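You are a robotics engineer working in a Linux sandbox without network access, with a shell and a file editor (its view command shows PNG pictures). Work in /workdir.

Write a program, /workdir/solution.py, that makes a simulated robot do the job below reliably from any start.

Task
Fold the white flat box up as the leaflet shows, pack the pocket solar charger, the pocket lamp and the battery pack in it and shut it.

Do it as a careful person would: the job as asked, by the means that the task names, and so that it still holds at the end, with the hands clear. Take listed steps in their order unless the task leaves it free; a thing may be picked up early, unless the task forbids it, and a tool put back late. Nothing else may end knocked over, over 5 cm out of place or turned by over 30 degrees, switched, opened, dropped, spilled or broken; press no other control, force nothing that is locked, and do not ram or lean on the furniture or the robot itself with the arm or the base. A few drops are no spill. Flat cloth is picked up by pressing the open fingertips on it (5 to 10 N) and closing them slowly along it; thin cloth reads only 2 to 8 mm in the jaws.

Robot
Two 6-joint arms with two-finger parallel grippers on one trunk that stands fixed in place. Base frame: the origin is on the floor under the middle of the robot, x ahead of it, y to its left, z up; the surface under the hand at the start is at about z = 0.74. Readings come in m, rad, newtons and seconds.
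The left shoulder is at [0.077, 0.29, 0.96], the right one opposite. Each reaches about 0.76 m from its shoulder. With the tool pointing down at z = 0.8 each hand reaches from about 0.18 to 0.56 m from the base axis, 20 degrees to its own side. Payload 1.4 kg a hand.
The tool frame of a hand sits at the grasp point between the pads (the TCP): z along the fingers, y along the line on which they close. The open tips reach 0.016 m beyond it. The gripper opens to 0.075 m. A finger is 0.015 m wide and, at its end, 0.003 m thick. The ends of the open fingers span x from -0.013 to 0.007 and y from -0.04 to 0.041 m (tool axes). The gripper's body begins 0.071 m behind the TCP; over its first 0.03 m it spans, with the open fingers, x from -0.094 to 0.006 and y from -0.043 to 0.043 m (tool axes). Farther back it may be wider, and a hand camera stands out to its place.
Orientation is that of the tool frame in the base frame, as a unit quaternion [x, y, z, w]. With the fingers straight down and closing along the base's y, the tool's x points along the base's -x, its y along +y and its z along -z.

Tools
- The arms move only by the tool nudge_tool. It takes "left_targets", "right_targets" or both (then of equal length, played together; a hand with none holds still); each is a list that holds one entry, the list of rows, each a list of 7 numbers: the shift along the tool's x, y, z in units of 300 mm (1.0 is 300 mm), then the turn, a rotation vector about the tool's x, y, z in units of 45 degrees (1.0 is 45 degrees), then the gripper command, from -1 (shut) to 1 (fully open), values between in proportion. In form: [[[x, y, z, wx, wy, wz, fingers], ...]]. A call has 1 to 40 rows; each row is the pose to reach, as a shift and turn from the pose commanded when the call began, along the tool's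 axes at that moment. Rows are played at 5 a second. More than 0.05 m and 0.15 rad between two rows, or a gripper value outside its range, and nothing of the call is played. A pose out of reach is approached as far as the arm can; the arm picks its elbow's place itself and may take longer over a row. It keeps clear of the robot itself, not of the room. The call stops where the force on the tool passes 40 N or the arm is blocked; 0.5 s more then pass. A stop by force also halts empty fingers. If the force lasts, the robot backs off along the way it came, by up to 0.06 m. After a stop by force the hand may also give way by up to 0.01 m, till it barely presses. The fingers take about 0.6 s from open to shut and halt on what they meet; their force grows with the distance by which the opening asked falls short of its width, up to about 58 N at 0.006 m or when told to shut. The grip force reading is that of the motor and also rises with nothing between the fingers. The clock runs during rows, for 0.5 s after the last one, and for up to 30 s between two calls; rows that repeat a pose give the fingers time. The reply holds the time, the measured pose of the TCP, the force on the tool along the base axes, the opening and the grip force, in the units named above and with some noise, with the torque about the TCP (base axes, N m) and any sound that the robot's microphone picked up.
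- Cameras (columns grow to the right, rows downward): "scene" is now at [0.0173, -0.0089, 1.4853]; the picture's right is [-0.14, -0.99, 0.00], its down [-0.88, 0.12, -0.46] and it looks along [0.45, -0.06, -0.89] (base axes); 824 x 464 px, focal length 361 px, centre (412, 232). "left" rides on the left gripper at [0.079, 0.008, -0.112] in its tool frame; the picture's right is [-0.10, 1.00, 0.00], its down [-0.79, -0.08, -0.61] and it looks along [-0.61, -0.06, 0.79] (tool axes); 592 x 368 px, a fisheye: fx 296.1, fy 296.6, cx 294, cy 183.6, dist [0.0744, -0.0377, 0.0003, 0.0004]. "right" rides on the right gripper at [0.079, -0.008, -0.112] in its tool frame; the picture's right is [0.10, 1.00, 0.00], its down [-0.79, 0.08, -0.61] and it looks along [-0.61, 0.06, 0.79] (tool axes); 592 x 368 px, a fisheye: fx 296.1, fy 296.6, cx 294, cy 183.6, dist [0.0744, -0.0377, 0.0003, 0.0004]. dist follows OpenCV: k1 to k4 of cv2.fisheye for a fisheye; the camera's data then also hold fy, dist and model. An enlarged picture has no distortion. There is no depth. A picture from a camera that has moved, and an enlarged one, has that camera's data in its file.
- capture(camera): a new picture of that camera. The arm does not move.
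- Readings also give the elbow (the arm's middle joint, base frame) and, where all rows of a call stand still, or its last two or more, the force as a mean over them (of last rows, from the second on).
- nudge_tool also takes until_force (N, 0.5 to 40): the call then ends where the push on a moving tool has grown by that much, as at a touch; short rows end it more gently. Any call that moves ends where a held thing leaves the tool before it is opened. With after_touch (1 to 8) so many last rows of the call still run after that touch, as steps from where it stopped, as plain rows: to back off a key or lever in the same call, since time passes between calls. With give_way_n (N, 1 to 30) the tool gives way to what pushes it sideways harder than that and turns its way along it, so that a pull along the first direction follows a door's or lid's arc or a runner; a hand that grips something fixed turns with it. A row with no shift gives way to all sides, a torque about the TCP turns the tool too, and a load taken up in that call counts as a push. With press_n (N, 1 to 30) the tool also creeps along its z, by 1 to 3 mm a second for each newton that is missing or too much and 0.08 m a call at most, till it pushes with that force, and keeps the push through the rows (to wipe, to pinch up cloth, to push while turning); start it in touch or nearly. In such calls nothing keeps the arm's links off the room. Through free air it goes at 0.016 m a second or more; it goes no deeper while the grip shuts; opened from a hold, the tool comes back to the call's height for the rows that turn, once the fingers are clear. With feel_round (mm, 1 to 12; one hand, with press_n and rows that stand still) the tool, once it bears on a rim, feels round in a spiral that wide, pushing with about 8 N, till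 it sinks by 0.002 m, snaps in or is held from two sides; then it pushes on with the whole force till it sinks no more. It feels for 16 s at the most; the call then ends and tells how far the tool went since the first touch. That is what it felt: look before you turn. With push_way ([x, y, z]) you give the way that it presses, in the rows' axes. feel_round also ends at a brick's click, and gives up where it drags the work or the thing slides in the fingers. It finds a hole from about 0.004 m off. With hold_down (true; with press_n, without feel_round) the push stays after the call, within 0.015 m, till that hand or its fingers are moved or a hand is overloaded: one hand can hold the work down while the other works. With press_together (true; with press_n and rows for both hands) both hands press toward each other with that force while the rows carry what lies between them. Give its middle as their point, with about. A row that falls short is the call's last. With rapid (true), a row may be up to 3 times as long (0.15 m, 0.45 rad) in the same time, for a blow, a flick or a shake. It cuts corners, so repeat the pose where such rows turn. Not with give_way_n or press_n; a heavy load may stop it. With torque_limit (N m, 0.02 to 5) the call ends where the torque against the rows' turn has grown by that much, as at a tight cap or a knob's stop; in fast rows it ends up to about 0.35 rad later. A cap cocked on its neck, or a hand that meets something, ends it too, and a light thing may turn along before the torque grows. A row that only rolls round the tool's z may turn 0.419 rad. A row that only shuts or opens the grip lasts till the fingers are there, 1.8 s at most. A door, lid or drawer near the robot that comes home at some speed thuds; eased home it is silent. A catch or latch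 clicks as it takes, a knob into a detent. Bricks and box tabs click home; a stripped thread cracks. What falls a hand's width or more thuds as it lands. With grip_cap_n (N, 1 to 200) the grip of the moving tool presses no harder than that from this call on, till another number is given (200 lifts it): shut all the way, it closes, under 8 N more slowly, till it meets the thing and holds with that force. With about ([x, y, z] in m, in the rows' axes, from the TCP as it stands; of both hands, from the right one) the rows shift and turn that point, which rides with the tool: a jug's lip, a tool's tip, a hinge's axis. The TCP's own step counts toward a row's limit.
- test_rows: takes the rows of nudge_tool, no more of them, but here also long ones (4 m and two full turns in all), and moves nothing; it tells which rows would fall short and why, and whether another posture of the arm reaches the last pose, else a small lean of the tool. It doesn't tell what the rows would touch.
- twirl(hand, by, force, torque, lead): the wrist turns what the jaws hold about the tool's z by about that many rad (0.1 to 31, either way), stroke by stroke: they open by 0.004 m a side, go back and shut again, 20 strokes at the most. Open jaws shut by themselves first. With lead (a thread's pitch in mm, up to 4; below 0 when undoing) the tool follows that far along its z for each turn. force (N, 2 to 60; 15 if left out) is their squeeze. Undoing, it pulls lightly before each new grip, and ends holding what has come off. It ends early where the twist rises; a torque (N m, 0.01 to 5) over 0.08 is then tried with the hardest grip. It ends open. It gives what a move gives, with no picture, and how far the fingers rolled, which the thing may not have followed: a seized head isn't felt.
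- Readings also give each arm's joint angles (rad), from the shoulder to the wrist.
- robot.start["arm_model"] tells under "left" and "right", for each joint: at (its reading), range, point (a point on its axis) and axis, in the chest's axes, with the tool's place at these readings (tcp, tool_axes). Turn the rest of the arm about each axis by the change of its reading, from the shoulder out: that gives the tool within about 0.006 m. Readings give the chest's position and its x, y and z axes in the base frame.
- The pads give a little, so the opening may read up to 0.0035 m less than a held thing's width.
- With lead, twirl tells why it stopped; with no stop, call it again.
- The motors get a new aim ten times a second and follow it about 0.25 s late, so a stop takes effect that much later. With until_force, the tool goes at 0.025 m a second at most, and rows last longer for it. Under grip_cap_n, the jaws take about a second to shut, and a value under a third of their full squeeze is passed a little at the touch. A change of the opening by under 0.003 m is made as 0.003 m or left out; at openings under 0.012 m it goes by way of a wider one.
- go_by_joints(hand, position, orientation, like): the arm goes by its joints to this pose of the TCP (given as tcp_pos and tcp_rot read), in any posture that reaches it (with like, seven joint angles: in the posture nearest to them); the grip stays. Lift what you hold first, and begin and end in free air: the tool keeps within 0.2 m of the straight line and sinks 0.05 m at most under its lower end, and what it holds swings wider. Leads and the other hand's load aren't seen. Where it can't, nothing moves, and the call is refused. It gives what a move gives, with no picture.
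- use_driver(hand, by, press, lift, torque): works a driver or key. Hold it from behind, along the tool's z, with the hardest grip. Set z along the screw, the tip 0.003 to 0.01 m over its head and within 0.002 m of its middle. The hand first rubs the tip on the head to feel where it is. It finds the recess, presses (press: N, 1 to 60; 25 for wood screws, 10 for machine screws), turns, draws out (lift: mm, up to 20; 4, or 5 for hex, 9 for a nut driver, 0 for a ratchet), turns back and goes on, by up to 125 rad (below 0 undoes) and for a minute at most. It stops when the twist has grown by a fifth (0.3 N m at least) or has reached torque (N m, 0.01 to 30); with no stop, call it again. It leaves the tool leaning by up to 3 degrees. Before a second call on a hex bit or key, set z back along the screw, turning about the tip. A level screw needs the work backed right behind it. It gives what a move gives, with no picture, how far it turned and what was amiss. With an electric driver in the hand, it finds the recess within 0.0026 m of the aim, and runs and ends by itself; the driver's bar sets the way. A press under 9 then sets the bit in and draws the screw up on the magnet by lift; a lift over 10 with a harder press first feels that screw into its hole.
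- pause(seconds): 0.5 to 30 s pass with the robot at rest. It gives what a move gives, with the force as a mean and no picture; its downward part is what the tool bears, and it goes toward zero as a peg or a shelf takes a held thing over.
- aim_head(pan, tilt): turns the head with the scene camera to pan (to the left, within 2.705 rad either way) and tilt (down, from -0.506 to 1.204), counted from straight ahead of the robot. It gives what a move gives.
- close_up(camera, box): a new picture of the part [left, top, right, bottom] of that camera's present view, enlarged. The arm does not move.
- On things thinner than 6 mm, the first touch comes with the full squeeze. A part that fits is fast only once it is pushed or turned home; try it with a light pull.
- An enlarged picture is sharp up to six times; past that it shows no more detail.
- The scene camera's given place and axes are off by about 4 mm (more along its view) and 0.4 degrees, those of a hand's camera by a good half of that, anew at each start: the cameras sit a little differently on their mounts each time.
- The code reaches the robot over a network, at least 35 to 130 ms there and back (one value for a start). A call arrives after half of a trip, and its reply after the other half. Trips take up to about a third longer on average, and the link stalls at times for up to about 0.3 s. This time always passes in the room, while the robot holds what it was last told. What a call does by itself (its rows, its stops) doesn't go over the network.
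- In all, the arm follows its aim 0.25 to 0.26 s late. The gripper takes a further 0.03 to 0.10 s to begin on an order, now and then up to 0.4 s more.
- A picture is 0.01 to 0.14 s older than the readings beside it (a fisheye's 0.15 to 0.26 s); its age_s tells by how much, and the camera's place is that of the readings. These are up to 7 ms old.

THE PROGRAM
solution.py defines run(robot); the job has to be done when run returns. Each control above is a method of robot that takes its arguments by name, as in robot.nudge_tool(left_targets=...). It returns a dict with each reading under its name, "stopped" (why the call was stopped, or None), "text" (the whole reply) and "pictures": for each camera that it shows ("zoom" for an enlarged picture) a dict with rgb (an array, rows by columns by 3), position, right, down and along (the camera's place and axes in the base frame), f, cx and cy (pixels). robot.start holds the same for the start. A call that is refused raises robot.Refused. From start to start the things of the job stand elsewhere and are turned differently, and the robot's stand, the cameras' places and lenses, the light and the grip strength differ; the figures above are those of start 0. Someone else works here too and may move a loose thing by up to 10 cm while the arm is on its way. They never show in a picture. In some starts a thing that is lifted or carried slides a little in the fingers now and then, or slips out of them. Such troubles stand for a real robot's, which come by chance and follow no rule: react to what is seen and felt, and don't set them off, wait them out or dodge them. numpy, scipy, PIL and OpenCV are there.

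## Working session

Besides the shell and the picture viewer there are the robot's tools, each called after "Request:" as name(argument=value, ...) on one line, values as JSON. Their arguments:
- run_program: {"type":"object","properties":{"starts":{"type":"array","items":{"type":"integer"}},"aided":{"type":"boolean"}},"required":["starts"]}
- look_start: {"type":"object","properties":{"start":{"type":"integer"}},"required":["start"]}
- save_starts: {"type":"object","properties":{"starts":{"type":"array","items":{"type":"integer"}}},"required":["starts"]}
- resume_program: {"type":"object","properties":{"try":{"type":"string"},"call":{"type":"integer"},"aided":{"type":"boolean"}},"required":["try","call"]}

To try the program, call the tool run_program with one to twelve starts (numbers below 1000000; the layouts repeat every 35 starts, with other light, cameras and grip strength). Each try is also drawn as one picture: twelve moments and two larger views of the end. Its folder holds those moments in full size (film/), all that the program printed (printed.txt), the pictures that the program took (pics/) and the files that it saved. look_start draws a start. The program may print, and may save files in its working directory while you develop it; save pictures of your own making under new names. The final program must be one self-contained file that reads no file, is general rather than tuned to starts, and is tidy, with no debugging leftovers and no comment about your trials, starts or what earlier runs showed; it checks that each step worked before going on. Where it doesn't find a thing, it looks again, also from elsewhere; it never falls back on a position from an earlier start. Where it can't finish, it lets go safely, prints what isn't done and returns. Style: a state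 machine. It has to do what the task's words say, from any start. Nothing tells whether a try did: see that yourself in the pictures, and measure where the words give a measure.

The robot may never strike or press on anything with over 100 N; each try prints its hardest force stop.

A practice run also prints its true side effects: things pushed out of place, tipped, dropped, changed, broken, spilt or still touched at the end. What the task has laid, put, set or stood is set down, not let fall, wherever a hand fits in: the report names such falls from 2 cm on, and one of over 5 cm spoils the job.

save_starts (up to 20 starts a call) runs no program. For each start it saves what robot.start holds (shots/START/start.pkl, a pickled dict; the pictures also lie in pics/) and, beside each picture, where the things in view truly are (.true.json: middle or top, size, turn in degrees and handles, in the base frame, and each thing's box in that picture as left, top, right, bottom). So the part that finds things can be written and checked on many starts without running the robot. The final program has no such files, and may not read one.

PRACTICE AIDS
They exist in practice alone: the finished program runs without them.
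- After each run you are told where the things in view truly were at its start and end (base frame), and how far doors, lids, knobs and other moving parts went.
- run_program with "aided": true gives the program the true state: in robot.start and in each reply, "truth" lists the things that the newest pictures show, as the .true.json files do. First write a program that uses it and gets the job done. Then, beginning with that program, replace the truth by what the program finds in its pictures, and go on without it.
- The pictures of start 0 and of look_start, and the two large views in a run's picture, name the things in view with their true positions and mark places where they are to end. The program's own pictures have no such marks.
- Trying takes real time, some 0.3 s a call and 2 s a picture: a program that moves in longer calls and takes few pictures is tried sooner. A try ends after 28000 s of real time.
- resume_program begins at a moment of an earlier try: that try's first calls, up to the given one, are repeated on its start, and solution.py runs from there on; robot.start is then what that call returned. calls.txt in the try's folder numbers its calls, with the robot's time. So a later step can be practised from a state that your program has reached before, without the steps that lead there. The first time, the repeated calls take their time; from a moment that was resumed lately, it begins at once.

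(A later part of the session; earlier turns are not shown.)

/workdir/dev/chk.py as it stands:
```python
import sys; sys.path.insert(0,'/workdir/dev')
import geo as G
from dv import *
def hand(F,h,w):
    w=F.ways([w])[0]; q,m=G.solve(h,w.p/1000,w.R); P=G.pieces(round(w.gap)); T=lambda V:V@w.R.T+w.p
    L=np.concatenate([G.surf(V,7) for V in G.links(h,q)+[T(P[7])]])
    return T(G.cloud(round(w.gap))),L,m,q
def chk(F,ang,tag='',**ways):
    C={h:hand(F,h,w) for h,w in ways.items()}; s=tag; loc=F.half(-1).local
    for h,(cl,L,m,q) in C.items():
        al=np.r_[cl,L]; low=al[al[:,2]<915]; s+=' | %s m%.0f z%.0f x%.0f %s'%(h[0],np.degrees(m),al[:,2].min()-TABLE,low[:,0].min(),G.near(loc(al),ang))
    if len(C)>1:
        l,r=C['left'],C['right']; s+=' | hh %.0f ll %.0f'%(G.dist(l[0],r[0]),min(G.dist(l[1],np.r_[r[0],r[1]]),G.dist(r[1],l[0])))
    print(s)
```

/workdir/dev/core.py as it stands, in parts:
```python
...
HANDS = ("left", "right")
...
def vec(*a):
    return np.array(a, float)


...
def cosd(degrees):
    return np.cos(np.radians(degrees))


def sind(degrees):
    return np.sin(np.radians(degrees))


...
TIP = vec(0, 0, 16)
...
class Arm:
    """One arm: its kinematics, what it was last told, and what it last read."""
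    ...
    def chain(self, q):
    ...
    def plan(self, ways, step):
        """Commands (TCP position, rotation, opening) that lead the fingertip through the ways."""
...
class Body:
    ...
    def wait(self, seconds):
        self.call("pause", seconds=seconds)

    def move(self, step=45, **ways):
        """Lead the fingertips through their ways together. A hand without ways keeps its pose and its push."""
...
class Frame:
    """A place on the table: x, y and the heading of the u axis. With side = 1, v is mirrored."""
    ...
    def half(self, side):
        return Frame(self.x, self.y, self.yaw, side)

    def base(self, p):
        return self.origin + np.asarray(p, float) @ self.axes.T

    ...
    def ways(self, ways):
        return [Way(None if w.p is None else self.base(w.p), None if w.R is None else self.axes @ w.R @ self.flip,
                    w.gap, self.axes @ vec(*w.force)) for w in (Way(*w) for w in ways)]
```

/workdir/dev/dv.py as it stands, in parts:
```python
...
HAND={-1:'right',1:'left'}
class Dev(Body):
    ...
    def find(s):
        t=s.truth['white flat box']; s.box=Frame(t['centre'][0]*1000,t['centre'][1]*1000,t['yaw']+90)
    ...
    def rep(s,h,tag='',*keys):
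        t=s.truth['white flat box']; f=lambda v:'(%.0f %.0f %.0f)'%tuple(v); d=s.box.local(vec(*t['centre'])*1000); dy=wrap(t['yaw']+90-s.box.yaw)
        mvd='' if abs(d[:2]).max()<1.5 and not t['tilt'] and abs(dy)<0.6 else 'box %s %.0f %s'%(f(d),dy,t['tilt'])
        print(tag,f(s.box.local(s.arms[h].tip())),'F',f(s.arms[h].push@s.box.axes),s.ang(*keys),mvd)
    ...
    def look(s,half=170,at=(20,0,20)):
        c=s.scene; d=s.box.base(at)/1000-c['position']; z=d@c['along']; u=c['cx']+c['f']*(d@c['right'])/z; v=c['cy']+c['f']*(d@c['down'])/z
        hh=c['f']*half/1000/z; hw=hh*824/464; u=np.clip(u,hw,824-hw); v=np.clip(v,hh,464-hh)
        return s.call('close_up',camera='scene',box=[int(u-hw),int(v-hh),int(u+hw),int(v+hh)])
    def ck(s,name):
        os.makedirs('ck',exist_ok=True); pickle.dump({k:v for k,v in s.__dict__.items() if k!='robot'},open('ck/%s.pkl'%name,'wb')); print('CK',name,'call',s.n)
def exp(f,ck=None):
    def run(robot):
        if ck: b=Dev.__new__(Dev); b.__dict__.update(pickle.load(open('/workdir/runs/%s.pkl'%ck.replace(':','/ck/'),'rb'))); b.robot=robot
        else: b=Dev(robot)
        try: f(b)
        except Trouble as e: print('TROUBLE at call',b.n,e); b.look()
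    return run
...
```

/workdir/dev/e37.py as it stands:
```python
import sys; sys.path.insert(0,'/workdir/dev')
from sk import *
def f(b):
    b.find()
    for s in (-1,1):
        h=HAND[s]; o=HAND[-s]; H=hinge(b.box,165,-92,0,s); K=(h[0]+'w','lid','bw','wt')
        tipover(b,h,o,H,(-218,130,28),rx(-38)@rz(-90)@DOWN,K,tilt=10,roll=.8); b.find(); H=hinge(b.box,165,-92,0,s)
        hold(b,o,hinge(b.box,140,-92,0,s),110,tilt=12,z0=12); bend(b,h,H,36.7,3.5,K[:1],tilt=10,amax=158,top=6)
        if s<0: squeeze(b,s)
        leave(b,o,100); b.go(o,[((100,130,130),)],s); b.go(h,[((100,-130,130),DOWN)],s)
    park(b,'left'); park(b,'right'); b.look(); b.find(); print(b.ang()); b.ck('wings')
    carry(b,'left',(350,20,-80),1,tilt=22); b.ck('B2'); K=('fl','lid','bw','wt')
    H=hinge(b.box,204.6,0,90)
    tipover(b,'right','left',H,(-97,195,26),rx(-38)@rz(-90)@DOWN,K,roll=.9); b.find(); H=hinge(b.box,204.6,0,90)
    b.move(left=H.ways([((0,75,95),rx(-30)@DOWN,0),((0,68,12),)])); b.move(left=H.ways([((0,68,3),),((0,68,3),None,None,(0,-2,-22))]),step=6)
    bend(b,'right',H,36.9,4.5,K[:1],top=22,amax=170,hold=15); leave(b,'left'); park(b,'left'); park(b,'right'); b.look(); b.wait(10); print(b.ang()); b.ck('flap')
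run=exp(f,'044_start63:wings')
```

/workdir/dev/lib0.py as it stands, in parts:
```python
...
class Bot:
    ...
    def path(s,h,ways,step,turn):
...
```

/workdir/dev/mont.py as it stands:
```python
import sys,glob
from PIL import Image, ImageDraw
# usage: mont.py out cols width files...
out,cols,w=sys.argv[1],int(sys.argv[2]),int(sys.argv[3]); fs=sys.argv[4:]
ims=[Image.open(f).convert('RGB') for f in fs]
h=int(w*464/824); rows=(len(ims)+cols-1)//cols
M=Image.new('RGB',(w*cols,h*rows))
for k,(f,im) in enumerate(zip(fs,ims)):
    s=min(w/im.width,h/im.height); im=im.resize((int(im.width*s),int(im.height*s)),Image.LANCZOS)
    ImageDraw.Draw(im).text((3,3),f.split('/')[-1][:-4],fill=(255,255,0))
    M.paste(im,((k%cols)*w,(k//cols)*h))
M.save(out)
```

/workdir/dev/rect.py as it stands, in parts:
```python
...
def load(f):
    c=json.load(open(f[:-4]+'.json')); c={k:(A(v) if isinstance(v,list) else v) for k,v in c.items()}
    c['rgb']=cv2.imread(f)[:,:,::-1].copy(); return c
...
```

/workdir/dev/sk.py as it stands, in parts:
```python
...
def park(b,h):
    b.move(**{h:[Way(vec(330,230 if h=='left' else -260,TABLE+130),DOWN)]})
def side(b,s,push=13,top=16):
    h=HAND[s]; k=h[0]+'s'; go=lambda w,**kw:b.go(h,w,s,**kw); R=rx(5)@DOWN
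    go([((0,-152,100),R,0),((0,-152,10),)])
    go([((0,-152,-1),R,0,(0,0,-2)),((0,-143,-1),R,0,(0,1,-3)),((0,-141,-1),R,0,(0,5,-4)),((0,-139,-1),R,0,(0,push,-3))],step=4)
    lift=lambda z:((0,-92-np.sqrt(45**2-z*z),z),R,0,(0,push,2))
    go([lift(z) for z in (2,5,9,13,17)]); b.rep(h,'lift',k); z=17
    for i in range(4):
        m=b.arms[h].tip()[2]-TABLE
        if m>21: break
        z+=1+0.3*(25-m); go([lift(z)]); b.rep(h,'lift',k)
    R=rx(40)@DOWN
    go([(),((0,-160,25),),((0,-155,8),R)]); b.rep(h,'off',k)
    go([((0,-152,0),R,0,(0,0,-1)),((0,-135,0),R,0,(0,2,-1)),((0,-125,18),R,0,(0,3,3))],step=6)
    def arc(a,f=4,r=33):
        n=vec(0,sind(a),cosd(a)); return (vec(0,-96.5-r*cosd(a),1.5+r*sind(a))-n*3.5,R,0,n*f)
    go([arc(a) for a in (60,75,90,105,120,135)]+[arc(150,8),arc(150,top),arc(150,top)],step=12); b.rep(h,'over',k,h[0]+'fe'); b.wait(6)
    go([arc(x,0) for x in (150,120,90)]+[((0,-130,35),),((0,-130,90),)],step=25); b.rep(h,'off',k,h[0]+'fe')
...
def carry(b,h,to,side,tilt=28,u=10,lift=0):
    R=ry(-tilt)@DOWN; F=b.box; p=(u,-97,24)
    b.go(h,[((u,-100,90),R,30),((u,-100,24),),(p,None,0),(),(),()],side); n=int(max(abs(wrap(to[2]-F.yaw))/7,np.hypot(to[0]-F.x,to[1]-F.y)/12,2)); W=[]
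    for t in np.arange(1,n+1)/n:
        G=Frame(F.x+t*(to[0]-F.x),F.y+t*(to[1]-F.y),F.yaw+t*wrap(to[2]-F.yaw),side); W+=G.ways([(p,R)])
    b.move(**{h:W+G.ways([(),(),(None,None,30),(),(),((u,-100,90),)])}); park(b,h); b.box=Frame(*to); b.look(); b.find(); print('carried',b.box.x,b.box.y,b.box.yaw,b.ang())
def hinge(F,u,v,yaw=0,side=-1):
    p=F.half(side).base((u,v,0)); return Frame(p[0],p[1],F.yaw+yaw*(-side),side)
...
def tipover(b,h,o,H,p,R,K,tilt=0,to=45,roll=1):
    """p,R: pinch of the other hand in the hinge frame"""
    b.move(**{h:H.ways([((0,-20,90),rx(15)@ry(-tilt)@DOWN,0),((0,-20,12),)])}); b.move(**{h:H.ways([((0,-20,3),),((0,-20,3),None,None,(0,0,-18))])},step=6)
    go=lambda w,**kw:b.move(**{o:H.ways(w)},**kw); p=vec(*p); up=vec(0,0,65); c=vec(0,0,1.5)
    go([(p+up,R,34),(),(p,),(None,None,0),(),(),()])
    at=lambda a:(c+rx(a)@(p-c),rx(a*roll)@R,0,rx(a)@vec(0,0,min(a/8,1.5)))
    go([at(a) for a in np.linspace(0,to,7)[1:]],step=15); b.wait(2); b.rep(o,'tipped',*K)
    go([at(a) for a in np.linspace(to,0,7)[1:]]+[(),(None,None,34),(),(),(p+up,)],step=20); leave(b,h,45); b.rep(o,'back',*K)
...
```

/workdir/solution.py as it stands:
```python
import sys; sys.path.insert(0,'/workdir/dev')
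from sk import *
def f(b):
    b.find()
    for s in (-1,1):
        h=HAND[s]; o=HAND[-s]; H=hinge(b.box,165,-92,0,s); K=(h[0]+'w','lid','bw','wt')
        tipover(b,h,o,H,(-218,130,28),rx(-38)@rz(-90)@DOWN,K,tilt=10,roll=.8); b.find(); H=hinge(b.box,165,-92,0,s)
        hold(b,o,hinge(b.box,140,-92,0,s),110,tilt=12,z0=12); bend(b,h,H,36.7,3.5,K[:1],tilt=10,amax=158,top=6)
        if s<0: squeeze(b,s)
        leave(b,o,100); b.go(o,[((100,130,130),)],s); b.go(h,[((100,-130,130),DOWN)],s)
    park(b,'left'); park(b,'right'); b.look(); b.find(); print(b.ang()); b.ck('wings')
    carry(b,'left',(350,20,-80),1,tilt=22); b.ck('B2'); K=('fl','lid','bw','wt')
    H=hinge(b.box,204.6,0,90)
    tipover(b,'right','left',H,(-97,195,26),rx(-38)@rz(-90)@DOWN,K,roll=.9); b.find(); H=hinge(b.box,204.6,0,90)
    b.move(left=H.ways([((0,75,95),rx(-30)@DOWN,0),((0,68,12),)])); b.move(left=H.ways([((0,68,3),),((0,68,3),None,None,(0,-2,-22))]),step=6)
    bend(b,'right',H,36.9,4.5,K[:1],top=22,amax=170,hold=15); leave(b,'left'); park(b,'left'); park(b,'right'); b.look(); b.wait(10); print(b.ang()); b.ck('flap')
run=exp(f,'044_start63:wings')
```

Request:
resume_program(try="044_start63", call=193, aided=true)

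```text
start 63: the program ran to its end; ended at 440 s after 5 calls; force stops 0; side effects: pk box front is still touched; pk box inner is still touched; pk box right dust is still touched; picture: runs/051_start63/film.png
truly, at the start (base frame, m): white flat box middle [0.378, -0.088, 0.741], turned -90.0 degrees; pocket solar charger middle [0.356, 0.105, 0.748], turned 56.0 degrees; white flat box inside top [0.38, -0.088, 0.743], turned -90.0 degrees; pocket lamp middle [0.453, 0.107, 0.749], turned -126.0 degrees; battery pack middle [0.548, 0.113, 0.749], turned -26.0 degrees; white flat box front wall middle [0.299, -0.088, 0.741], turned to -0.0 degrees (shut 90.0, open 0.0); white flat box wall top middle [0.273, -0.088, 0.741], turned to -0.0 degrees (shut 90.0, open 0.0); white flat box inner wall middle [0.248, -0.088, 0.741], turned to -0.0 degrees (shut 90.0, open 0.0); white flat box right front ear middle [0.297, -0.207, 0.741], turned to -0.0 degrees (shut 90.0, open 0.0); white flat box right side middle [0.378, -0.207, 0.741], turned to 0.0 degrees (shut 90.0, open 0.0); white flat box left front ear middle [0.297, 0.031, 0.741], turned to -0.0 degrees (shut 90.0, open 0.0); white flat box back wall middle [0.458, -0.088, 0.741], turned to -0.0 degrees (shut 90.0, open 0.0); white flat box left side middle [0.378, 0.031, 0.741], turned to 0.0 degrees (shut 90.0, open 0.0); white flat box right back ear middle [0.457, -0.207, 0.741], turned to 0.0 degrees (shut 90.0, open 0.0); white flat box left back ear middle [0.457, 0.031, 0.741], turned to 0.0 degrees (shut 90.0, open 0.0); white flat box lid middle [0.532, -0.088, 0.741], turned to -0.0 degrees (shut 90.0, open 0.0)
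truly, at the end (base frame, m): white flat box middle [0.342, -0.066, 0.797], turned -88.0 degrees; pocket solar charger middle [0.299, 0.162, 0.748], turned 90.0 degrees; white flat box inside top [0.344, -0.067, 0.798], turned -88.0 degrees; pocket lamp middle [0.399, 0.168, 0.749], turned -90.0 degrees; battery pack middle [0.549, 0.119, 0.749], turned -22.0 degrees; white flat box right lid wing middle [0.5, -0.153, 0.743], turned to 31.0 degrees (shut 90.0, open 0.0); white flat box left front ear middle [0.287, -0.025, 0.853], turned to 89.6 degrees (shut 90.0, open 0.0); white flat box wall top middle [0.289, -0.094, 0.834], turned to 91.2 degrees (shut 90.0, open 0.0); white flat box inner wall middle [0.292, -0.081, 0.816], turned to 89.4 degrees (shut 90.0, open 0.0); white flat box front wall middle [0.286, -0.081, 0.816], turned to 89.5 degrees (shut 90.0, open 0.0); white flat box left side middle [0.34, 0.0, 0.87], turned to 91.7 degrees (shut 90.0, open 0.0); white flat box right back ear middle [0.404, -0.137, 0.774], turned to 74.4 degrees (shut 90.0, open 0.0); white flat box left back ear middle [0.39, -0.019, 0.855], turned to 97.7 degrees (shut 90.0, open 0.0); white flat box lid middle [0.495, -0.061, 0.796], turned to 1.5 degrees (shut 90.0, open 0.0); white flat box lid flap middle [0.565, -0.059, 0.796], turned to 0.1 degrees (shut 90.0, open 0.0); white flat box back wall middle [0.421, -0.063, 0.796], turned to -1.3 degrees (shut 90.0, open 0.0)
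truly, parts that move: white flat box front wall turns from 90 (shut) to 0 (open) degrees: -0 at the start, -0 to 89.5 on the way, 89.5 at the end; white flat box wall top turns from 90 (shut) to 0 (open) degrees: -0 at the start, -0 to 91.2 on the way, 91.2 at the end; white flat box inner wall turns from 90 (shut) to 0 (open) degrees: -0 at the start, -0 to 89.4 on the way, 89.4 at the end; white flat box right front ear turns from 90 (shut) to 0 (open) degrees: -0 at the start, -0 to 89.6 on the way, 89.6 at the end; white flat box right side turns from 90 (shut) to 0 (open) degrees: 0 at the start, 0 to 89.3 on the way, 89.3 at the end; white flat box left front ear turns from 90 (shut) to 0 (open) degrees: -0 at the start, -0 to 89.6 on the way, 89.6 at the end; white flat box back wall turns from 90 (shut) to 0 (open) degrees: -0 at the start, -1.3 to -0 on the way, -1.3 at the end; white flat box left side turns from 90 (shut) to 0 (open) degrees: 0 at the start, 0 to 91.7 on the way, 91.7 at the end
TROUBLE at call 197 , approached as far as the arm can: row 11 (row 11: the arm would meet the other arm; short by 0.004 m and 0.017 rad)
```

```bash
cd /workdir; ls runs/051_start63 runs/051_start63/film runs/051_start63/pics; cat > /tmp/t.py <<'E'
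import sys; sys.path.insert(0,'/workdir/dev')
from chk import *
from sk import hinge
box=Frame(345,-44,0); ang=dict(s=86,fe=88,be=88,fw=90,wt=90,iw=90)
for s in (-1,1):
  H=hinge(box,165,-92,0,s); o=HAND[-s]; h=HAND[s]; c=vec(0,0,1.5)
  for lean,tilt in ((15,10),(25,15),(35,20)):
   for nm,p,R,roll in (('a',vec(-218,130,28),rx(-38)@rz(-90)@DOWN,.8),('b',vec(-218,140,28),rx(-42)@rz(-90)@DOWN,.6),('c',vec(-165,189,28),rx(-22)@DOWN,.5)):
    for a in (35,45):
        chk(H,{},'%d %d %s %d'%(s,lean,nm,a),**{o:(c+rx(a)@(p-c),rx(a*roll)@R,0),h:((0,-20,3),rx(lean)@ry(-tilt)@DOWN,0)})
E
python3 /tmp/t.py | sed -e 's/{[^}]*}//g'
```

```text
runs/051_start63:
calls.txt
film
film.png
pics
printed.txt
solution.py

runs/051_start63/film:
00_428s.png
01_428s.png
02_428s.png
03_428s.png
04_428s.png
05_428s.png
06_440s.png
07_440s.png
08_440s.png
09_440s.png
10_440s.png
11_440s.png

runs/051_start63/pics:
241_zoom.json
241_zoom.png
246_zoom.json
246_zoom.png
-1 15 a 35 | l m38 z97 x259  | r m53 z1 x390  | hh inf ll 42
-1 15 a 45 | l m21 z112 x268  | r m53 z1 x390  | hh inf ll 9
-1 15 b 35 | l m52 z101 x259  | r m53 z1 x390  | hh inf ll inf
-1 15 b 45 | l m39 z118 x272  | r m53 z1 x390  | hh inf ll 41
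-1 15 c 35 | l m24 z131 x338  | r m53 z1 x390  | hh inf ll inf
-1 15 c 45 | l m10 z154 x339  | r m53 z1 x390  | hh inf ll 72
-1 25 a 35 | l m38 z97 x259  | r m66 z1 x379  | hh inf ll 66
-1 25 a 45 | l m21 z112 x268  | r m66 z1 x379  | hh inf ll 24
-1 25 b 35 | l m52 z101 x259  | r m66 z1 x379  | hh inf ll inf
-1 25 b 45 | l m39 z118 x272  | r m66 z1 x379  | hh inf ll 62
-1 25 c 35 | l m24 z131 x338  | r m66 z1 x379  | hh inf ll inf
-1 25 c 45 | l m10 z154 x339  | r m66 z1 x379  | hh inf ll inf
-1 35 a 35 | l m38 z97 x259  | r m58 z-0 x370  | hh inf ll inf
-1 35 a 45 | l m21 z112 x268  | r m58 z-0 x370  | hh inf ll 37
-1 35 b 35 | l m52 z101 x259  | r m58 z-0 x370  | hh inf ll inf
-1 35 b 45 | l m39 z118 x272  | r m58 z-0 x370  | hh inf ll 78
-1 35 c 35 | l m24 z131 x338  | r m58 z-0 x370  | hh inf ll inf
-1 35 c 45 | l m10 z154 x339  | r m58 z-0 x370  | hh inf ll inf
1 15 a 35 | r m45 z97 x259  | l m50 z1 x390  | hh inf ll inf
1 15 a 45 | r m32 z112 x268  | l m50 z1 x390  | hh inf ll 71
1 15 b 35 | r m54 z101 x259  | l m50 z1 x390  | hh inf ll inf
1 15 b 45 | r m44 z118 x272  | l m50 z1 x390  | hh inf ll inf
1 15 c 35 | r m30 z131 x338  | l m50 z1 x390  | hh inf ll inf
1 15 c 45 | r m20 z154 x339  | l m50 z1 x390  | hh inf ll inf
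1 25 a 35 | r m45 z97 x259  | l m65 z1 x379  | hh inf ll inf
1 25 a 45 | r m32 z112 x268  | l m65 z1 x379  | hh inf ll inf
1 25 b 35 | r m54 z101 x259  | l m65 z1 x379  | hh inf ll inf
1 25 b 45 | r m44 z118 x272  | l m65 z1 x379  | hh inf ll inf
1 25 c 35 | r m30 z131 x338  | l m65 z1 x379  | hh inf ll inf
1 25 c 45 | r m20 z154 x339  | l m65 z1 x379  | hh inf ll inf
1 35 a 35 | r m45 z97 x259  | l m63 z-0 x370  | hh inf ll inf
1 35 a 45 | r m32 z112 x268  | l m63 z-0 x370  | hh inf ll inf
1 35 b 35 | r m54 z101 x259  | l m63 z-0 x370  | hh inf ll inf
1 35 b 45 | r m44 z118 x272  | l m63 z-0 x370  | hh inf ll inf
1 35 c 35 | r m30 z131 x338  | l m63 z-0 x370  | hh inf ll inf
1 35 c 45 | r m20 z154 x339  | l m63 z-0 x370  | hh inf ll inf
```

```bash
cd /workdir; sed -i 's/rx(15)@ry(-tilt)@DOWN,0),((0,-20,12),)/rx(25)@ry(-tilt)@DOWN,0),((0,-20,12),)/' dev/sk.py; sed -i -e 's/(-218,130,28),rx(-38)@rz(-90)@DOWN,K,tilt=10,roll=.8/(-218,140,28),rx(-42)@rz(-90)@DOWN,K,tilt=15,roll=.6/' -e 's/(-97,195,26),rx(-38)@rz(-90)@DOWN,K,roll=.9/(-97,195,26),rx(-42)@rz(-90)@DOWN,K,roll=.8/' dev/e37.py; cp dev/e37.py solution.py; cat > /tmp/t.py <<'E'
import sys; sys.path.insert(0,'/workdir/dev')
from chk import *
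from sk import hinge
box=Frame(350,20,-80); H=hinge(box,204.6,0,90); c=vec(0,0,1.5); p=vec(-97,195,26); R=rx(-42)@rz(-90)@DOWN
for a in (0,35,45): chk(H,{},'%d'%a,left=(c+rx(a)@(p-c),rx(a*.8)@R,0),right=((0,-20,3),rx(25)@DOWN,0))
E
python3 /tmp/t.py | sed -e 's/{[^}]*}//g'
```

```text
0 | l m32 z22 x201  | r m51 z2 x302  | hh inf ll inf
35 | l m38 z132 x248  | r m51 z2 x302  | hh inf ll 74
45 | l m17 z156 x263  | r m51 z2 x302  | hh inf ll 19
```

Request:
resume_program(try="044_start63", call=193, aided=true)

```text
start 63: the program ran to its end; ended at 628 s after 97 calls; force stops 0; side effects: none; picture: runs/052_start63/film.png
truly, at the start (base frame, m): white flat box middle [0.378, -0.088, 0.741], turned -90.0 degrees; pocket solar charger middle [0.356, 0.105, 0.748], turned 56.0 degrees; white flat box inside top [0.38, -0.088, 0.743], turned -90.0 degrees; pocket lamp middle [0.453, 0.107, 0.749], turned -126.0 degrees; battery pack middle [0.548, 0.113, 0.749], turned -26.0 degrees; white flat box front wall middle [0.299, -0.088, 0.741], turned to -0.0 degrees (shut 90.0, open 0.0); white flat box wall top middle [0.273, -0.088, 0.741], turned to -0.0 degrees (shut 90.0, open 0.0); white flat box inner wall middle [0.248, -0.088, 0.741], turned to -0.0 degrees (shut 90.0, open 0.0); white flat box right front ear middle [0.297, -0.207, 0.741], turned to -0.0 degrees (shut 90.0, open 0.0); white flat box right side middle [0.378, -0.207, 0.741], turned to 0.0 degrees (shut 90.0, open 0.0); white flat box left front ear middle [0.297, 0.031, 0.741], turned to -0.0 degrees (shut 90.0, open 0.0); white flat box back wall middle [0.458, -0.088, 0.741], turned to -0.0 degrees (shut 90.0, open 0.0); white flat box left side middle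 [0.378, 0.031, 0.741], turned to 0.0 degrees (shut 90.0, open 0.0); white flat box right back ear middle [0.457, -0.207, 0.741], turned to 0.0 degrees (shut 90.0, open 0.0); white flat box left back ear middle [0.457, 0.031, 0.741], turned to 0.0 degrees (shut 90.0, open 0.0); white flat box lid middle [0.532, -0.088, 0.741], turned to -0.0 degrees (shut 90.0, open 0.0)
truly, at the end (base frame, m): white flat box middle [0.352, 0.015, 0.742], turned -168.0 degrees; pocket solar charger middle [0.299, 0.162, 0.748], turned 90.0 degrees; white flat box inside top [0.352, 0.014, 0.743], turned -168.0 degrees; pocket lamp middle [0.399, 0.168, 0.749], turned -90.0 degrees; battery pack middle [0.549, 0.119, 0.749], turned -22.0 degrees; white flat box lid flap middle [0.392, -0.181, 0.759], turned to 103.6 degrees (shut 90.0, open 0.0); white flat box right lid wing middle [0.295, -0.155, 0.758], turned to 97.8 degrees (shut 90.0, open 0.0); white flat box wall top middle [0.341, 0.068, 0.787], turned to 88.5 degrees (shut 90.0, open 0.0); white flat box lid middle [0.382, -0.135, 0.742], turned to 0.1 degrees (shut 90.0, open 0.0); white flat box front wall middle [0.34, 0.071, 0.764], turned to 89.3 degrees (shut 90.0, open 0.0); white flat box inner wall middle [0.342, 0.064, 0.765], turned to 90.6 degrees (shut 90.0, open 0.0); white flat box left front ear middle [0.407, 0.081, 0.763], turned to 89.6 degrees (shut 90.0, open 0.0); white flat box right back ear middle [0.292, -0.051, 0.764], turned to 89.8 degrees (shut 90.0, open 0.0); white flat box back wall middle [0.367, -0.062, 0.742], turned to -0.1 degrees (shut 90.0, open 0.0); white flat box left lid wing middle [0.485, -0.116, 0.752], turned to 39.6 degrees (shut 90.0, open 0.0); white flat box left side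 middle [0.446, 0.035, 0.764], turned to 91.1 degrees (shut 90.0, open 0.0)
truly, parts that move: white flat box front wall turns from 90 (shut) to 0 (open) degrees: -0 at the start, -0 to 89.5 on the way, 89.3 at the end; white flat box wall top turns from 90 (shut) to 0 (open) degrees: -0 at the start, -0 to 91.2 on the way, 88.5 at the end; white flat box inner wall turns from 90 (shut) to 0 (open) degrees: -0 at the start, -0 to 91.6 on the way, 90.6 at the end; white flat box right front ear turns from 90 (shut) to 0 (open) degrees: -0 at the start, -0 to 89.6 on the way, 89.6 at the end; white flat box right side turns from 90 (shut) to 0 (open) degrees: 0 at the start, 0 to 91.7 on the way, 89.1 at the end; white flat box left front ear turns from 90 (shut) to 0 (open) degrees: -0 at the start, -0 to 89.6 on the way, 89.6 at the end; white flat box back wall turns from 90 (shut) to 0 (open) degrees: -0 at the start, -6.5 to -0 on the way, -0.1 at the end; white flat box left side turns from 90 (shut) to 0 (open) degrees: 0 at the start, 0 to 91.7 on the way, 91.1 at the end
tipped (-56 4 106) F (0 -2 2) rw 28 lid 6 bw -0 wt 91 box (-3 -23 57) 2 32
back (-59 50 88) F (-0 1 0) rw 7 lid 0 bw -0 wt 90 box (-3 -4 2) 1 0
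[-35,1 F3,-3 6][-33,2 F6,-1 6][-32,8 F6,0 15][-29,13 F7,-0 25][-18,28 F9,-5 55][15,33 F3,-0 115][7,27 F1,-3 106][1,21 F2,0 91][4,18 F3,-1 99][7,17 F4,0 110][13,15 F6,-0 129][18,6 F3,-5 164][-31,88 F0,0 98]
sq w22 (27 -88 23) F (-0 -0 -0) rbe 154 rs 92 
off (46 -87 87) F (-1 -1 1) rbe 90 rs 92 
tipped (-56 1 106) F (-2 1 5) lw 23 lid 9 bw -6 wt 89 box (-4 23 61) -2 30
back (-55 -48 91) F (0 -0 0) lw 5 lid 0 bw -0 wt 89 box (-2 1 2) 0 0
[-36,1 F4,-5 4][-34,5 F5,-1 10][-34,5 F6,-1 9][-32,8 F8,1 12][-25,23 F10,-3 38][41,47 F-1,-0 49][-1,6 F-2,0 43][9,19 F1,-1 43][15,25 F0,0 43][14,22 F0,-0 43][16,14 F1,-0 43][16,2 F-0,-7 43][-30,82 F-0,0 40]
fw 89 wt 89 iw 90 rfe 90 rs 92 lfe 90 bw -0 ls 92 rbe 90 lbe 98 lid 0 rw 98 lw 40 fl 0
CK wings call 256
carried 354.0 15.0 -79.0 fw 89 wt 89 iw 90 rfe 90 rs 92 lfe 90 bw -0 ls 91 rbe 90 lbe 98 lid -0 rw 98 lw 40 fl 0
CK B2 call 260
tipped (72 -98 150) F (2 -1 1) fl 43 lid 1 bw -5 wt 89 box (52 -2 138) 1 39
back (7 -101 87) F (0 0 -0) fl 10 lid -0 bw -0 wt 89 box (-0 -2 2) 1 0
[-35,-1 F4,-2 9][-33,3 F8,-1 14][-31,9 F9,-0 24][-28,15 F9,-1 34][-20,24 F8,-2 54][7,30 F4,-1 103][8,28 F3,-2 108][7,26 F4,-2 106][7,22 F3,-2 108][14,18 F3,-4 127][19,14 F3,-3 144][22,1 F2,-21 172][-31,89 F-1,0 104]
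fw 89 wt 88 iw 91 rfe 90 rs 89 lfe 90 bw -0 ls 91 rbe 90 lbe 97 lid 0 rw 98 lw 40 fl 104
CK flap call 290
```

```bash
cd /workdir; cat > dev/ik.py <<'E'
import sys,pickle; sys.path.insert(0,'/workdir/dev')
from core import *
np.set_printoptions(precision=1,suppress=True,linewidth=200)
ST=pickle.load(open('/workdir/shots/28/start.pkl','rb'))
ARMS={h:Arm(h,ST) for h in HANDS}
def posture(arm,p,R):
    """closed form: joint angles, margin (deg), elbow, wrist pitch point, wrist centre, j5 axis"""
    W=p-R@vec(44,0,182.3); d=W-arm.points[0]; az=np.arctan2(d[...,1],d[...,0]); c,s=np.cos(az),np.sin(az); o=0*c
    r,t=np.stack([c,s,o],-1),np.stack([-s,c,o],-1); up=vec(0,0,1); z=R[...,2]
    pitch=np.arctan2((z*r).sum(-1),z[...,2])%(2*np.pi); link=r*np.sin(pitch)[...,None]+up*np.cos(pitch)[...,None]
    q5=np.arccos(np.clip(-(z*t).sum(-1),-1,1)); n=np.cross(t,link)
    q6=np.arctan2((R[...,1]*n).sum(-1),(R[...,0]*n).sum(-1))
    P3=W-74*link; S=arm.points[0]+20*r+vec(0,0,40.9); e=P3-S; D=np.linalg.norm(e,axis=-1); a,b=264,252.3
    bend=np.arccos(np.clip((D*D-a*a-b*b)/(2*a*b),-1,1)); q2=np.arctan2((e*r).sum(-1),e[...,2])-np.arctan2(b*np.sin(bend),a+b*np.cos(bend)); q3=bend+np.arctan2(60.1,245.1)
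    q=np.stack([-az,q2,q3,pitch-q2-q3,q5,q6],-1); E=S+a*(r*np.sin(q2)[...,None]+up*np.cos(q2)[...,None])
    m=np.minimum(np.minimum(q-arm.limits[:,0],arm.limits[:,1]-q).min(-1),np.where(D<a+b,bend-.35,-1))
    return q,np.degrees(m),E,P3,W,n
if __name__=='__main__':
    a=ARMS['left']; rng=np.random.default_rng(0)
    for i in range(4):
        q=a.home+rng.normal(0,.35,6); p,R,P,X=a.chain(q); print(np.degrees(q),np.degrees(posture(a,p+R@TIP,R)[0]),P[4]-posture(a,p+R@TIP,R)[4],X[4]@posture(a,p+R@TIP,R)[5])
    for n in (0,3,22,33):
        S=pickle.load(open('/workdir/shots/%d/start.pkl'%n,'rb')); print(S['chest position'],S['chest axes'],[Arm(h,S).chain(vec(0,0,0,0,np.pi/2,0))[0] for h in HANDS])
E
python3 dev/ik.py
```

```text
[ 19.9  12.7 101.5  77.7  78.8  24.7] [ 19.9  12.7 101.5  77.7  78.8  24.7] [ 36.4 -13.2  -8.1] -0.999999998601923
[43.6 34.4 74.5 50.2 77.  18.3] [43.6 34.3 74.5 50.2 77.  18.3] [ 26.7 -25.4  14.1] -0.9999999989275711
[-29.2  11.   63.6  60.9  78.6  11.1] [-29.2  11.   63.7  60.9  78.6  11.1] [24.6 13.8 27.7] -0.9999999983956805
[ 25.7  36.3  86.  103.   76.2  24.5] [ 25.7  36.3  86.  103.   76.2  24.5] [ 25.1 -12.  -28.1] -0.9999999994416412
[-0.0, 0.0001, 0.9599] [[1.0, 0.0, 0.0], [0.0, 1.0, 0.0], [0.0, 0.0, 1.0]] [array([  64. ,  300.1, 1709.2]), array([  64. , -299.9, 1709.1])]
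[-0.0002, 0.0001, 0.96] [[1.0, 0.0, 0.0], [0.0, 1.0, 0.0], [0.0, 0.0, 1.0]] [array([  63.8,  300.1, 1709.4]), array([  63.9, -299.9, 1709.4])]
[0.0, -0.0001, 0.9602] [[1.0, 0.0, 0.0], [0.0, 1.0, 0.0], [0.0, 0.0, 1.0]] [array([  64. ,  299.9, 1709.5]), array([  63.9, -300.1, 1709.6])]
[-0.0001, 0.0, 0.9599] [[1.0, 0.0, 0.0], [0.0, 1.0, 0.0], [0.0, 0.0, 1.0]] [array([  64. ,  300. , 1709.2]), array([  63.9, -300. , 1709.2])]
```

```bash
cd /workdir; cat > /tmp/t.py <<'E'
import sys; sys.path.insert(0,'/workdir/dev')
from ik import *
arm=ARMS['right']
def ok(x,y,yaw,tilt,flip,angles):
    H=Frame(x,y,yaw); best=[]
    p=np.array([H.base((0,-16*cosd(a),1.5+16*sind(a))) for a in angles]); R=np.array([H.axes@rx(90-a)@ry(-tilt)@rz(flip)@DOWN for a in angles])
    q,m,E,P3,W,n=posture(arm,p,R); 
    zl=np.minimum(np.minimum((W+35*n)[:,2],(W-70*n)[:,2])-30,P3[:,2]-40)-TABLE
    cam=p+R@vec(96,0,-136); zl=np.minimum(zl,cam[:,2]-TABLE-15)
    xl=min(W[:,0].min()-45,cam[:,0].min()-15,P3[:,0].min()-40)
    return m.min()>6 and zl.min()>12 and xl>175
for angles in ((35,60,90,120,152),(35,60,90,120)):
  print(angles)
  for y in (0,-100,-200):
    for x in (300,400,480,550):
        s=''
        for yaw in range(-180,180,10):
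            s+=next((c for c,t in (('#',0),('+',12),('-',-12),('*',25),('=',-25)) for f in (0,180) if ok(x,y,yaw,t,f,angles)),'.')+('|' if yaw in(-100,-10,80) else '')
        print(x,y,s,sep='\t')
E
python3 /tmp/t.py
```

```text
(35, 60, 90, 120, 152)
300	0	.........|.........|.........|.........
400	0	...=-=...|.........|...*+*...|.........
480	0	...==....|.........|....*....|.........
550	0	.........|.........|.........|.........
300	-100	.........|.........|.........|.........
400	-100	.=---=...|.........|.**++*...|.........
480	-100	.===.....|.........|..***....|.........
550	-100	..=......|.........|..*......|.........
300	-200	#........|.........|.........|.........
400	-200	-#--=....|........*|*+#+*....|........=
480	-200	=-==.....|.........|*++*.....|........=
550	-200	.=.......|.........|.**......|.........
(35, 60, 90, 120)
300	0	.........|.........|.........|.........
400	0	...=---..|.=.......|**+++**..|.........
480	0	...===...|.........|..***....|.........
550	0	.........|.........|.........|.........
300	-100	.........|.......--|##---....|.........
400	-100	.=-####-.|.=....*++|####+**..|.........
480	-100	.==--==..|........*|*++**....|.........
550	-100	..===....|.........|.**......|.........
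300	-200	#++......|......=--|##--.....|.........
400	-200	-#######.|.=..+####|###+**...|........=
480	-200	=-#---==.|....***++|##+*.....|........=
550	-200	.===.....|........*|***......|.........
```

```bash
cd /workdir; ls runs/052_start63/film runs/052_start63/pics; grep -n "CK\|carried" runs/047_start63/printed.txt
```

```text
runs/052_start63/film:
00_428s.png
01_451s.png
02_451s.png
03_477s.png
04_504s.png
05_504s.png
06_536s.png
07_536s.png
08_565s.png
09_610s.png
10_610s.png
11_628s.png

runs/052_start63/pics:
241_zoom.json
241_zoom.png
308_zoom.json
308_zoom.png
312_zoom.json
312_zoom.png
343_zoom.json
343_zoom.png
18:CK wings call 234
19:carried 373.0 -5.0 -89.0 fw 89 wt 91 iw 88 rfe 90 rs 92 lfe 90 bw 0 ls 92 rbe 89 lbe 98 lid -0 rw 1 lw 1 fl 0
20:CK B2 call 238
29:CK flap call 257
```

```bash
cd /workdir; f=$(ls runs/052_start63/film/* | tail -1); g=$(ls runs/052_start63/pics/*.png | tail -1); python3 dev/mont.py pics/a.png 2 800 $f $g
```

```text
(no output)
```

View /workdir/pics/a.png

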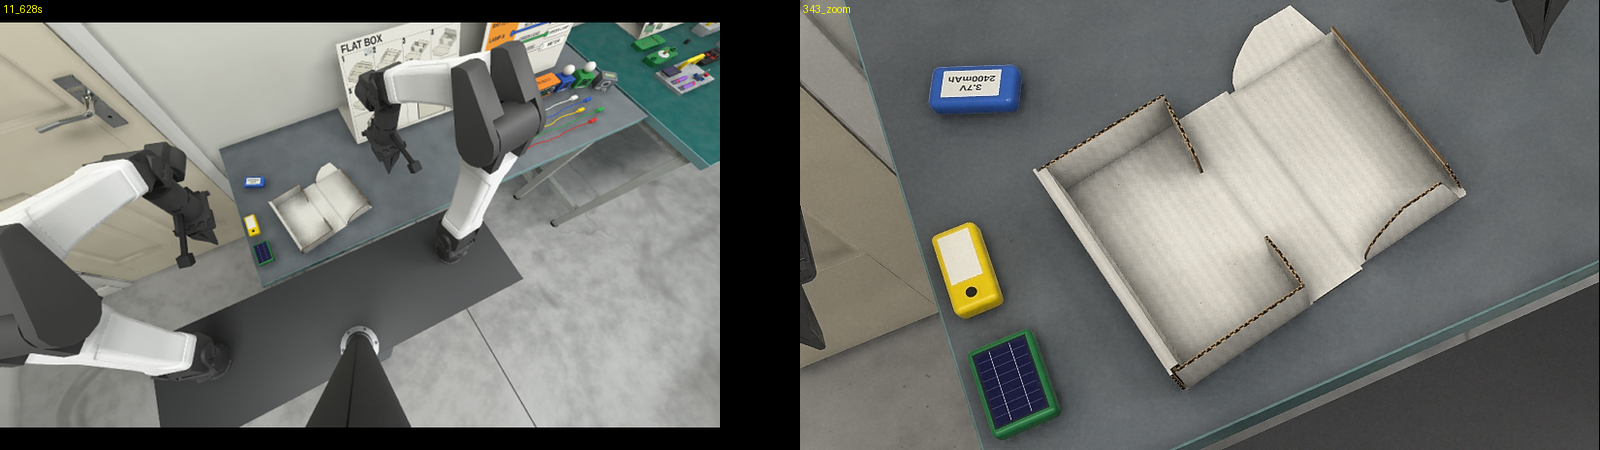

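```bash
cd /workdir; cat >> dev/sk.py <<'E'
def pinchfold(b,h,H,K,a0=45,top=120,rp=14,tilt=0,flip=0):
    go=lambda w,**kw:b.move(**{h:H.ways(w)},**kw); R=lambda lean:rx(lean)@ry(-tilt)@rz(flip)@DOWN
    at=lambda a,g=0:((0,-rp*cosd(a),1.5+rp*sind(a)),R(90-a),g)
    go([at(a) for a in np.linspace(a0,top,7)[1:]]+[()]); b.rep(h,'top',*K); b.wait(2)
    rest=.62*(top-12)+3; go([at(a) for a in np.linspace(top,rest,4)[1:]]+[(),at(rest,30),(),((0,-rp*cosd(rest)-12,55),)]); b.rep(h,'off',*K)
def pushover(b,h,H,K,top=158,N=28,tilt=0,flip=0,hold=5,vi=46,r=24):
    go=lambda w,**kw:b.move(**{h:H.ways(w)},**kw); I=vec(0,vi,3)
    def at(o,F=N,dz=0):
        d=I-vec(0,*o); lam=np.degrees(np.arctan2(-d[2],d[1])); return ((I+vec(0,*o))/2+vec(0,0,dz),rx(-lam)@ry(-tilt)@rz(flip)@DOWN,np.linalg.norm(d),(0,0,-F))
    arc=lambda a:(-r*cosd(a)-1.5*sind(a),1.5+r*sind(a)-1.5*cosd(a))
    go([at((-26,16),0,55),at((-26,16),0,8)]); go([at((-26,16),0),at((-26,16))],step=5); b.rep(h,'down',*K)
    go([at((-18,17))]+[at(arc(a)) for a in (75,90,105)]+[()]); b.rep(h,'105 w%.0f'%b.arms[h].width,*K)
    go([at(arc(a)) for a in np.linspace(105,top,5)[1:]]+[(),()]); b.rep(h,'top w%.0f'%b.arms[h].width,*K); b.wait(hold)
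    go([at(arc(a)) for a in (135,110,85,60)]+[(),at(arc(60),0),at(arc(60),0,70)]); b.rep(h,'off',*K)
E
cat > dev/e38.py <<'E'
import sys; sys.path.insert(0,'/workdir/dev')
from sk import *
def f(b):
    b.find(); K=('lw','lid','bw')
    carry(b,'left',(400,0,-135),-1,tilt=0); H=hinge(b.box,165,-92,0,1); h='right'
    go=lambda w,**kw:b.move(**{h:H.ways(w)},**kw); R=rx(40)@rz(180)@DOWN
    p=vec(0,-14*cosd(42),1.5+14*sind(42)); back=-R[:,2]*45
    go([(p+back+vec(0,0,50),R,26),(p+back,)]); go([(p,),(),(None,None,0),(),()],step=15); b.rep(h,'pinch w%.1f'%b.arms[h].width,*K)
    pinchfold(b,h,H,K,a0=50,flip=180); b.ck('pf'); pushover(b,h,H,K,flip=180); park(b,h); b.look(); b.find()
    carry(b,'left',(365,10,-80),-1,tilt=0); b.ck('B3')
run=exp(f,'052_start63:flap')
E
cat > /tmp/t.py <<'E'
import sys; sys.path.insert(0,'/workdir/dev')
from ik import *
from sk import hinge
def pr(h,F,p,R):
    w=F.ways([(p,R)])[0]; q,m,E,P3,W,n=posture(ARMS[h],w.p,w.R); print(h,w.p,np.degrees(q),round(m),'cam',w.p+w.R@vec(96,0,-136),'W',W)
for F in (Frame(352,15,-78),Frame(400,0,-135)):
    for s in (-1,1): pr('left',F.half(s),(10,-97,24),DOWN); pr('left',F.half(s),(10,-97,24),rz(180)@DOWN)
H=hinge(Frame(400,0,-135),165,-92,0,1)
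for fl in (0,180):
    for l in (45,0,-30): pr('right',H,(0,0,14),rx(l)@rz(fl)@DOWN)
E
python3 /tmp/t.py
```

```text
left [259.2 -14.9 764. ] [ 59.8  42.9  92.7  44.4  90.  -18.2] 44 cam [239.2  79.  900. ] W [268.3 -58.  946.3]
left [259.2 -14.9 764. ] [ 55.   28.7 117.9  33.4  90.  157. ] -39 cam [ 279.2 -108.9  900. ] W [250.1  28.1 946.3]
left [449.   25.4 764. ] [ 38.6  66.1  48.3  65.5  90.  -39.4] 15 cam [429.  119.3 900. ] W [458.1 -17.7 946.3]
left [449.   25.4 764. ] [ 31.4  49.   81.4  49.6  90.  133.4] -15 cam [468.9 -68.5 900. ] W [439.8  68.4 946.3]
left [324.3  61.5 764. ] [ 49.1  32.8 110.9  36.3  90.  -85.9] 32 cam [392.2 129.4 900. ] W [293.2  30.4 946.3]
left [324.3  61.5 764. ] [ 35.   33.5 109.6  36.9  90.   80. ] 38 cam [256.5  -6.4 900. ] W [355.5  92.6 946.3]
left [461.5 -75.7 764. ] [ 47.7  83.5  13.8  82.7  90.  -87.3] -57 cam [529.4  -7.8 900. ] W [ 430.4 -106.8  946.3]
left [461.5 -75.7 764. ] [38.5 83.6 13.8 82.7 90.  83.5] -57 cam [ 393.6 -143.5  900. ] W [492.6 -44.5 946.3]
right [ 348.4 -181.7  754. ] [   0.6   50.   101.6   64.   119.6 -124.7] -7 cam [ 484.3 -181.8  850.2] W [ 408.4 -304.   882.9]
right [ 348.4 -181.7  754. ] [ -18.7   20.8  134.2   25.    90.  -153.7] -36 cam [ 416.3 -113.8  890. ] W [ 317.3 -212.8  936.3]
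right [ 348.4 -181.7  754. ] [ -38.2   21.5  142.9   11.6   60.2 -172.1] -54 cam [368.2 -65.8 871.8] W [ 252.8 -148.4  911.9]
right [ 348.4 -181.7  754. ] [ -8.1  59.7  79.7  71.6 124.4  46.7] 16 cam [ 348.5 -317.6  850.2] W [ 470.6 -241.8  882.9]
right [ 348.4 -181.7  754. ] [-25.1  33.6 112.4  33.9  90.   19.9] 54 cam [ 280.5 -249.6  890. ] W [ 379.5 -150.6  936.3]
right [ 348.4 -181.7  754. ] [-40.   33.9 119.9  23.3  60.1   5.8] 55 cam [ 232.4 -201.5  871.8] W [315.  -86.2 911.9]
```

```bash
cd /workdir; sed -i -e 's/,flip=180//g' -e 's/@rz(180)@DOWN/@DOWN/' -e 's/(400,0,-135)/(385,10,-140)/' dev/e38.py; cp dev/e38.py solution.py
```

```text
(no output)
```

Request:
resume_program(try="052_start63", call=290, aided=true)

```text
start 63: the program ran to its end; ended at 642 s after 5 calls; force stops 0; side effects: none; picture: runs/053_start63/film.png
truly, at the start (base frame, m): white flat box middle [0.378, -0.088, 0.741], turned -90.0 degrees; pocket solar charger middle [0.356, 0.105, 0.748], turned 56.0 degrees; white flat box inside top [0.38, -0.088, 0.743], turned -90.0 degrees; pocket lamp middle [0.453, 0.107, 0.749], turned -126.0 degrees; battery pack middle [0.548, 0.113, 0.749], turned -26.0 degrees; white flat box front wall middle [0.299, -0.088, 0.741], turned to -0.0 degrees (shut 90.0, open 0.0); white flat box wall top middle [0.273, -0.088, 0.741], turned to -0.0 degrees (shut 90.0, open 0.0); white flat box inner wall middle [0.248, -0.088, 0.741], turned to -0.0 degrees (shut 90.0, open 0.0); white flat box right front ear middle [0.297, -0.207, 0.741], turned to -0.0 degrees (shut 90.0, open 0.0); white flat box right side middle [0.378, -0.207, 0.741], turned to 0.0 degrees (shut 90.0, open 0.0); white flat box left front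 ear middle [0.297, 0.031, 0.741], turned to -0.0 degrees (shut 90.0, open 0.0); white flat box back wall middle [0.458, -0.088, 0.741], turned to -0.0 degrees (shut 90.0, open 0.0); white flat box left side middle [0.378, 0.031, 0.741], turned to 0.0 degrees (shut 90.0, open 0.0); white flat box right back ear middle [0.457, -0.207, 0.741], turned to 0.0 degrees (shut 90.0, open 0.0); white flat box left back ear middle [0.457, 0.031, 0.741], turned to 0.0 degrees (shut 90.0, open 0.0); white flat box lid middle [0.532, -0.088, 0.741], turned to -0.0 degrees (shut 90.0, open 0.0)
truly, at the end (base frame, m): white flat box middle [0.377, 0.017, 0.741], turned 131.0 degrees; pocket solar charger middle [0.299, 0.162, 0.748], turned 90.0 degrees; white flat box inside top [0.376, 0.016, 0.743], turned 131.0 degrees; pocket lamp middle [0.399, 0.168, 0.749], turned -90.0 degrees; battery pack middle [0.549, 0.119, 0.749], turned -22.0 degrees; white flat box left lid wing middle [0.328, -0.164, 0.752], turned to 39.7 degrees (shut 90.0, open 0.0); white flat box right side middle [0.315, 0.089, 0.764], turned to 91.7 degrees (shut 90.0, open 0.0); white flat box lid flap middle [0.226, -0.115, 0.759], turned to 103.5 degrees (shut 90.0, open 0.0); white flat box wall top middle [0.418, 0.052, 0.787], turned to 88.5 degrees (shut 90.0, open 0.0); white flat box right back ear middle [0.291, 0.035, 0.763], turned to 89.8 degrees (shut 90.0, open 0.0); white flat box front wall middle [0.42, 0.054, 0.764], turned to 89.4 degrees (shut 90.0, open 0.0); white flat box inner wall middle [0.415, 0.049, 0.765], turned to 90.6 degrees (shut 90.0, open 0.0); white flat box left back ear middle [0.386, -0.07, 0.763], turned to 97.0 degrees (shut 90.0, open 0.0); white flat box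 lid middle [0.262, -0.084, 0.742], turned to 0.0 degrees (shut 90.0, open 0.0); white flat box left side middle [0.441, -0.056, 0.764], turned to 91.1 degrees (shut 90.0, open 0.0); white flat box back wall middle [0.318, -0.035, 0.742], turned to 0.0 degrees (shut 90.0, open 0.0)
truly, parts that move: white flat box front wall turns from 90 (shut) to 0 (open) degrees: -0 at the start, -0 to 89.5 on the way, 89.4 at the end; white flat box wall top turns from 90 (shut) to 0 (open) degrees: -0 at the start, -0 to 91.2 on the way, 88.5 at the end; white flat box inner wall turns from 90 (shut) to 0 (open) degrees: -0 at the start, -0 to 91.6 on the way, 90.6 at the end; white flat box right front ear turns from 90 (shut) to 0 (open) degrees: -0 at the start, -0 to 89.6 on the way, 89.6 at the end; white flat box right side turns from 90 (shut) to 0 (open) degrees: 0 at the start, 0 to 91.7 on the way, 91.7 at the end; white flat box left front ear turns from 90 (shut) to 0 (open) degrees: -0 at the start, -0 to 89.6 on the way, 89.6 at the end; white flat box back wall turns from 90 (shut) to 0 (open) degrees: -0 at the start, -6.5 to 0.2 on the way, 0 at the end; white flat box left side turns from 90 (shut) to 0 (open) degrees: 0 at the start, 0 to 91.7 on the way, 91.1 at the end
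carried 377.0 17.0 221.0 fw 89 wt 88 iw 91 rfe 90 rs 92 lfe 90 bw 0 ls 91 rbe 90 lbe 97 lid 0 rw 98 lw 40 fl 104
TROUBLE at call 294 the right hand cannot reach [ 338. -194.  837.]
```

```bash
cd /workdir; cat >> dev/dv.py <<'E'
def dry(f,ck=None,box=None):
    """plan only: reach, platform and arm-to-arm clearance"""
    from ik import posture,ARMS,ST
    class Dry(Dev):
        def call(s,name,**kw): return {'text':'','stopped':None}
        def find(s): pass
        def rep(s,*a): pass
        def ck(s,*a): pass
        def move(s,step=45,**ways):
            path={}
            for h,w in ways.items():
                a=s.arms[h]; cmds,st=a.plan(w,step); a.aim,a.q,a.heading=st; path[h]=cmds; a.told=cmds[-1][:2]; a.gap=cmds[-1][2]
                a.read_p,a.read_R=a.chain(a.q)[:2]; a.read_q=a.q
            s.n+=1; n=max(map(len,path.values())); S={}; s.rows=getattr(s,'rows',0)+n+3
            for h,a in s.arms.items():
                c=path.get(h) or [(*a.told,0)]; c=c+c[-1:]*(n-len(c)); R=np.array([x[1] for x in c]); p=np.array([x[0] for x in c])+R@TIP
                q,m,E,P3,W,nn=posture(a,p,R); T=lambda *v:p+R@vec(*v)
                S[h]=np.stack([T(0,0,-30),T(-25,0,-85),T(-70,0,-85),T(-44,0,-130),T(85,0,-136),T(30,0,-136),W+nn*10,W-nn*45,P3,P3*.75+E*.25,P3*.5+E*.5,P3*.25+E*.75,E],1)
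                rad=vec(14,38,38,33,17,10,34,34,42,36,40,45,60); low=S[h][...,2]-rad<915; x=np.where(low,S[h][...,0]-rad,999).min()
                if h in path and (m.min()<4 or x<175): print('  ! call',s.n,h,'margin %.0f x %.0f'%(m.min(),x),p[m.argmin()],np.degrees(q[m.argmin()]))
            d=(np.linalg.norm(S['left'][:,:,None]-S['right'][:,None],axis=-1)-rad-rad[:,None]).min()
            if d<30: print('  ! call',s.n,'arms %.0f'%d)
    b=Dry.__new__(Dry); b.__dict__.update(pickle.load(open('/workdir/runs/%s.pkl'%ck.replace(':','/ck/'),'rb'))); Dev.find(b)
    if box: b.box=Frame(*box)
    try: f(b)
    except Trouble as e: print('TROUBLE after call',b.n,e)
    print('dry end',b.n,'seconds',b.rows/5)
def both(name,f,ck):
    if name=='__main__': dry(f,ck)
    return exp(f,ck)
E
sed -i -e "s/^run=exp(f,/run=both(__name__,f,/" -e 's/R=rx(40)@DOWN/R=rx(35)@DOWN/' -e 's/go(\[(p+back+vec(0,0,50),R,26),(p+back,)\])/go([(p+back+vec(0,0,50),rx(15)@DOWN,26),(p+back*.6,R)])/' dev/e38.py; python3 dev/e38.py
```

```text
carried 385 10 -140 fw 89 wt 88 iw 91 rfe 90 rs 89 lfe 90 bw -0 ls 91 rbe 90 lbe 97 lid 0 rw 98 lw 40 fl 104
TROUBLE after call 293 the right hand cannot reach [ 339. -205.  843.]
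dry end 293 seconds 13.6
```

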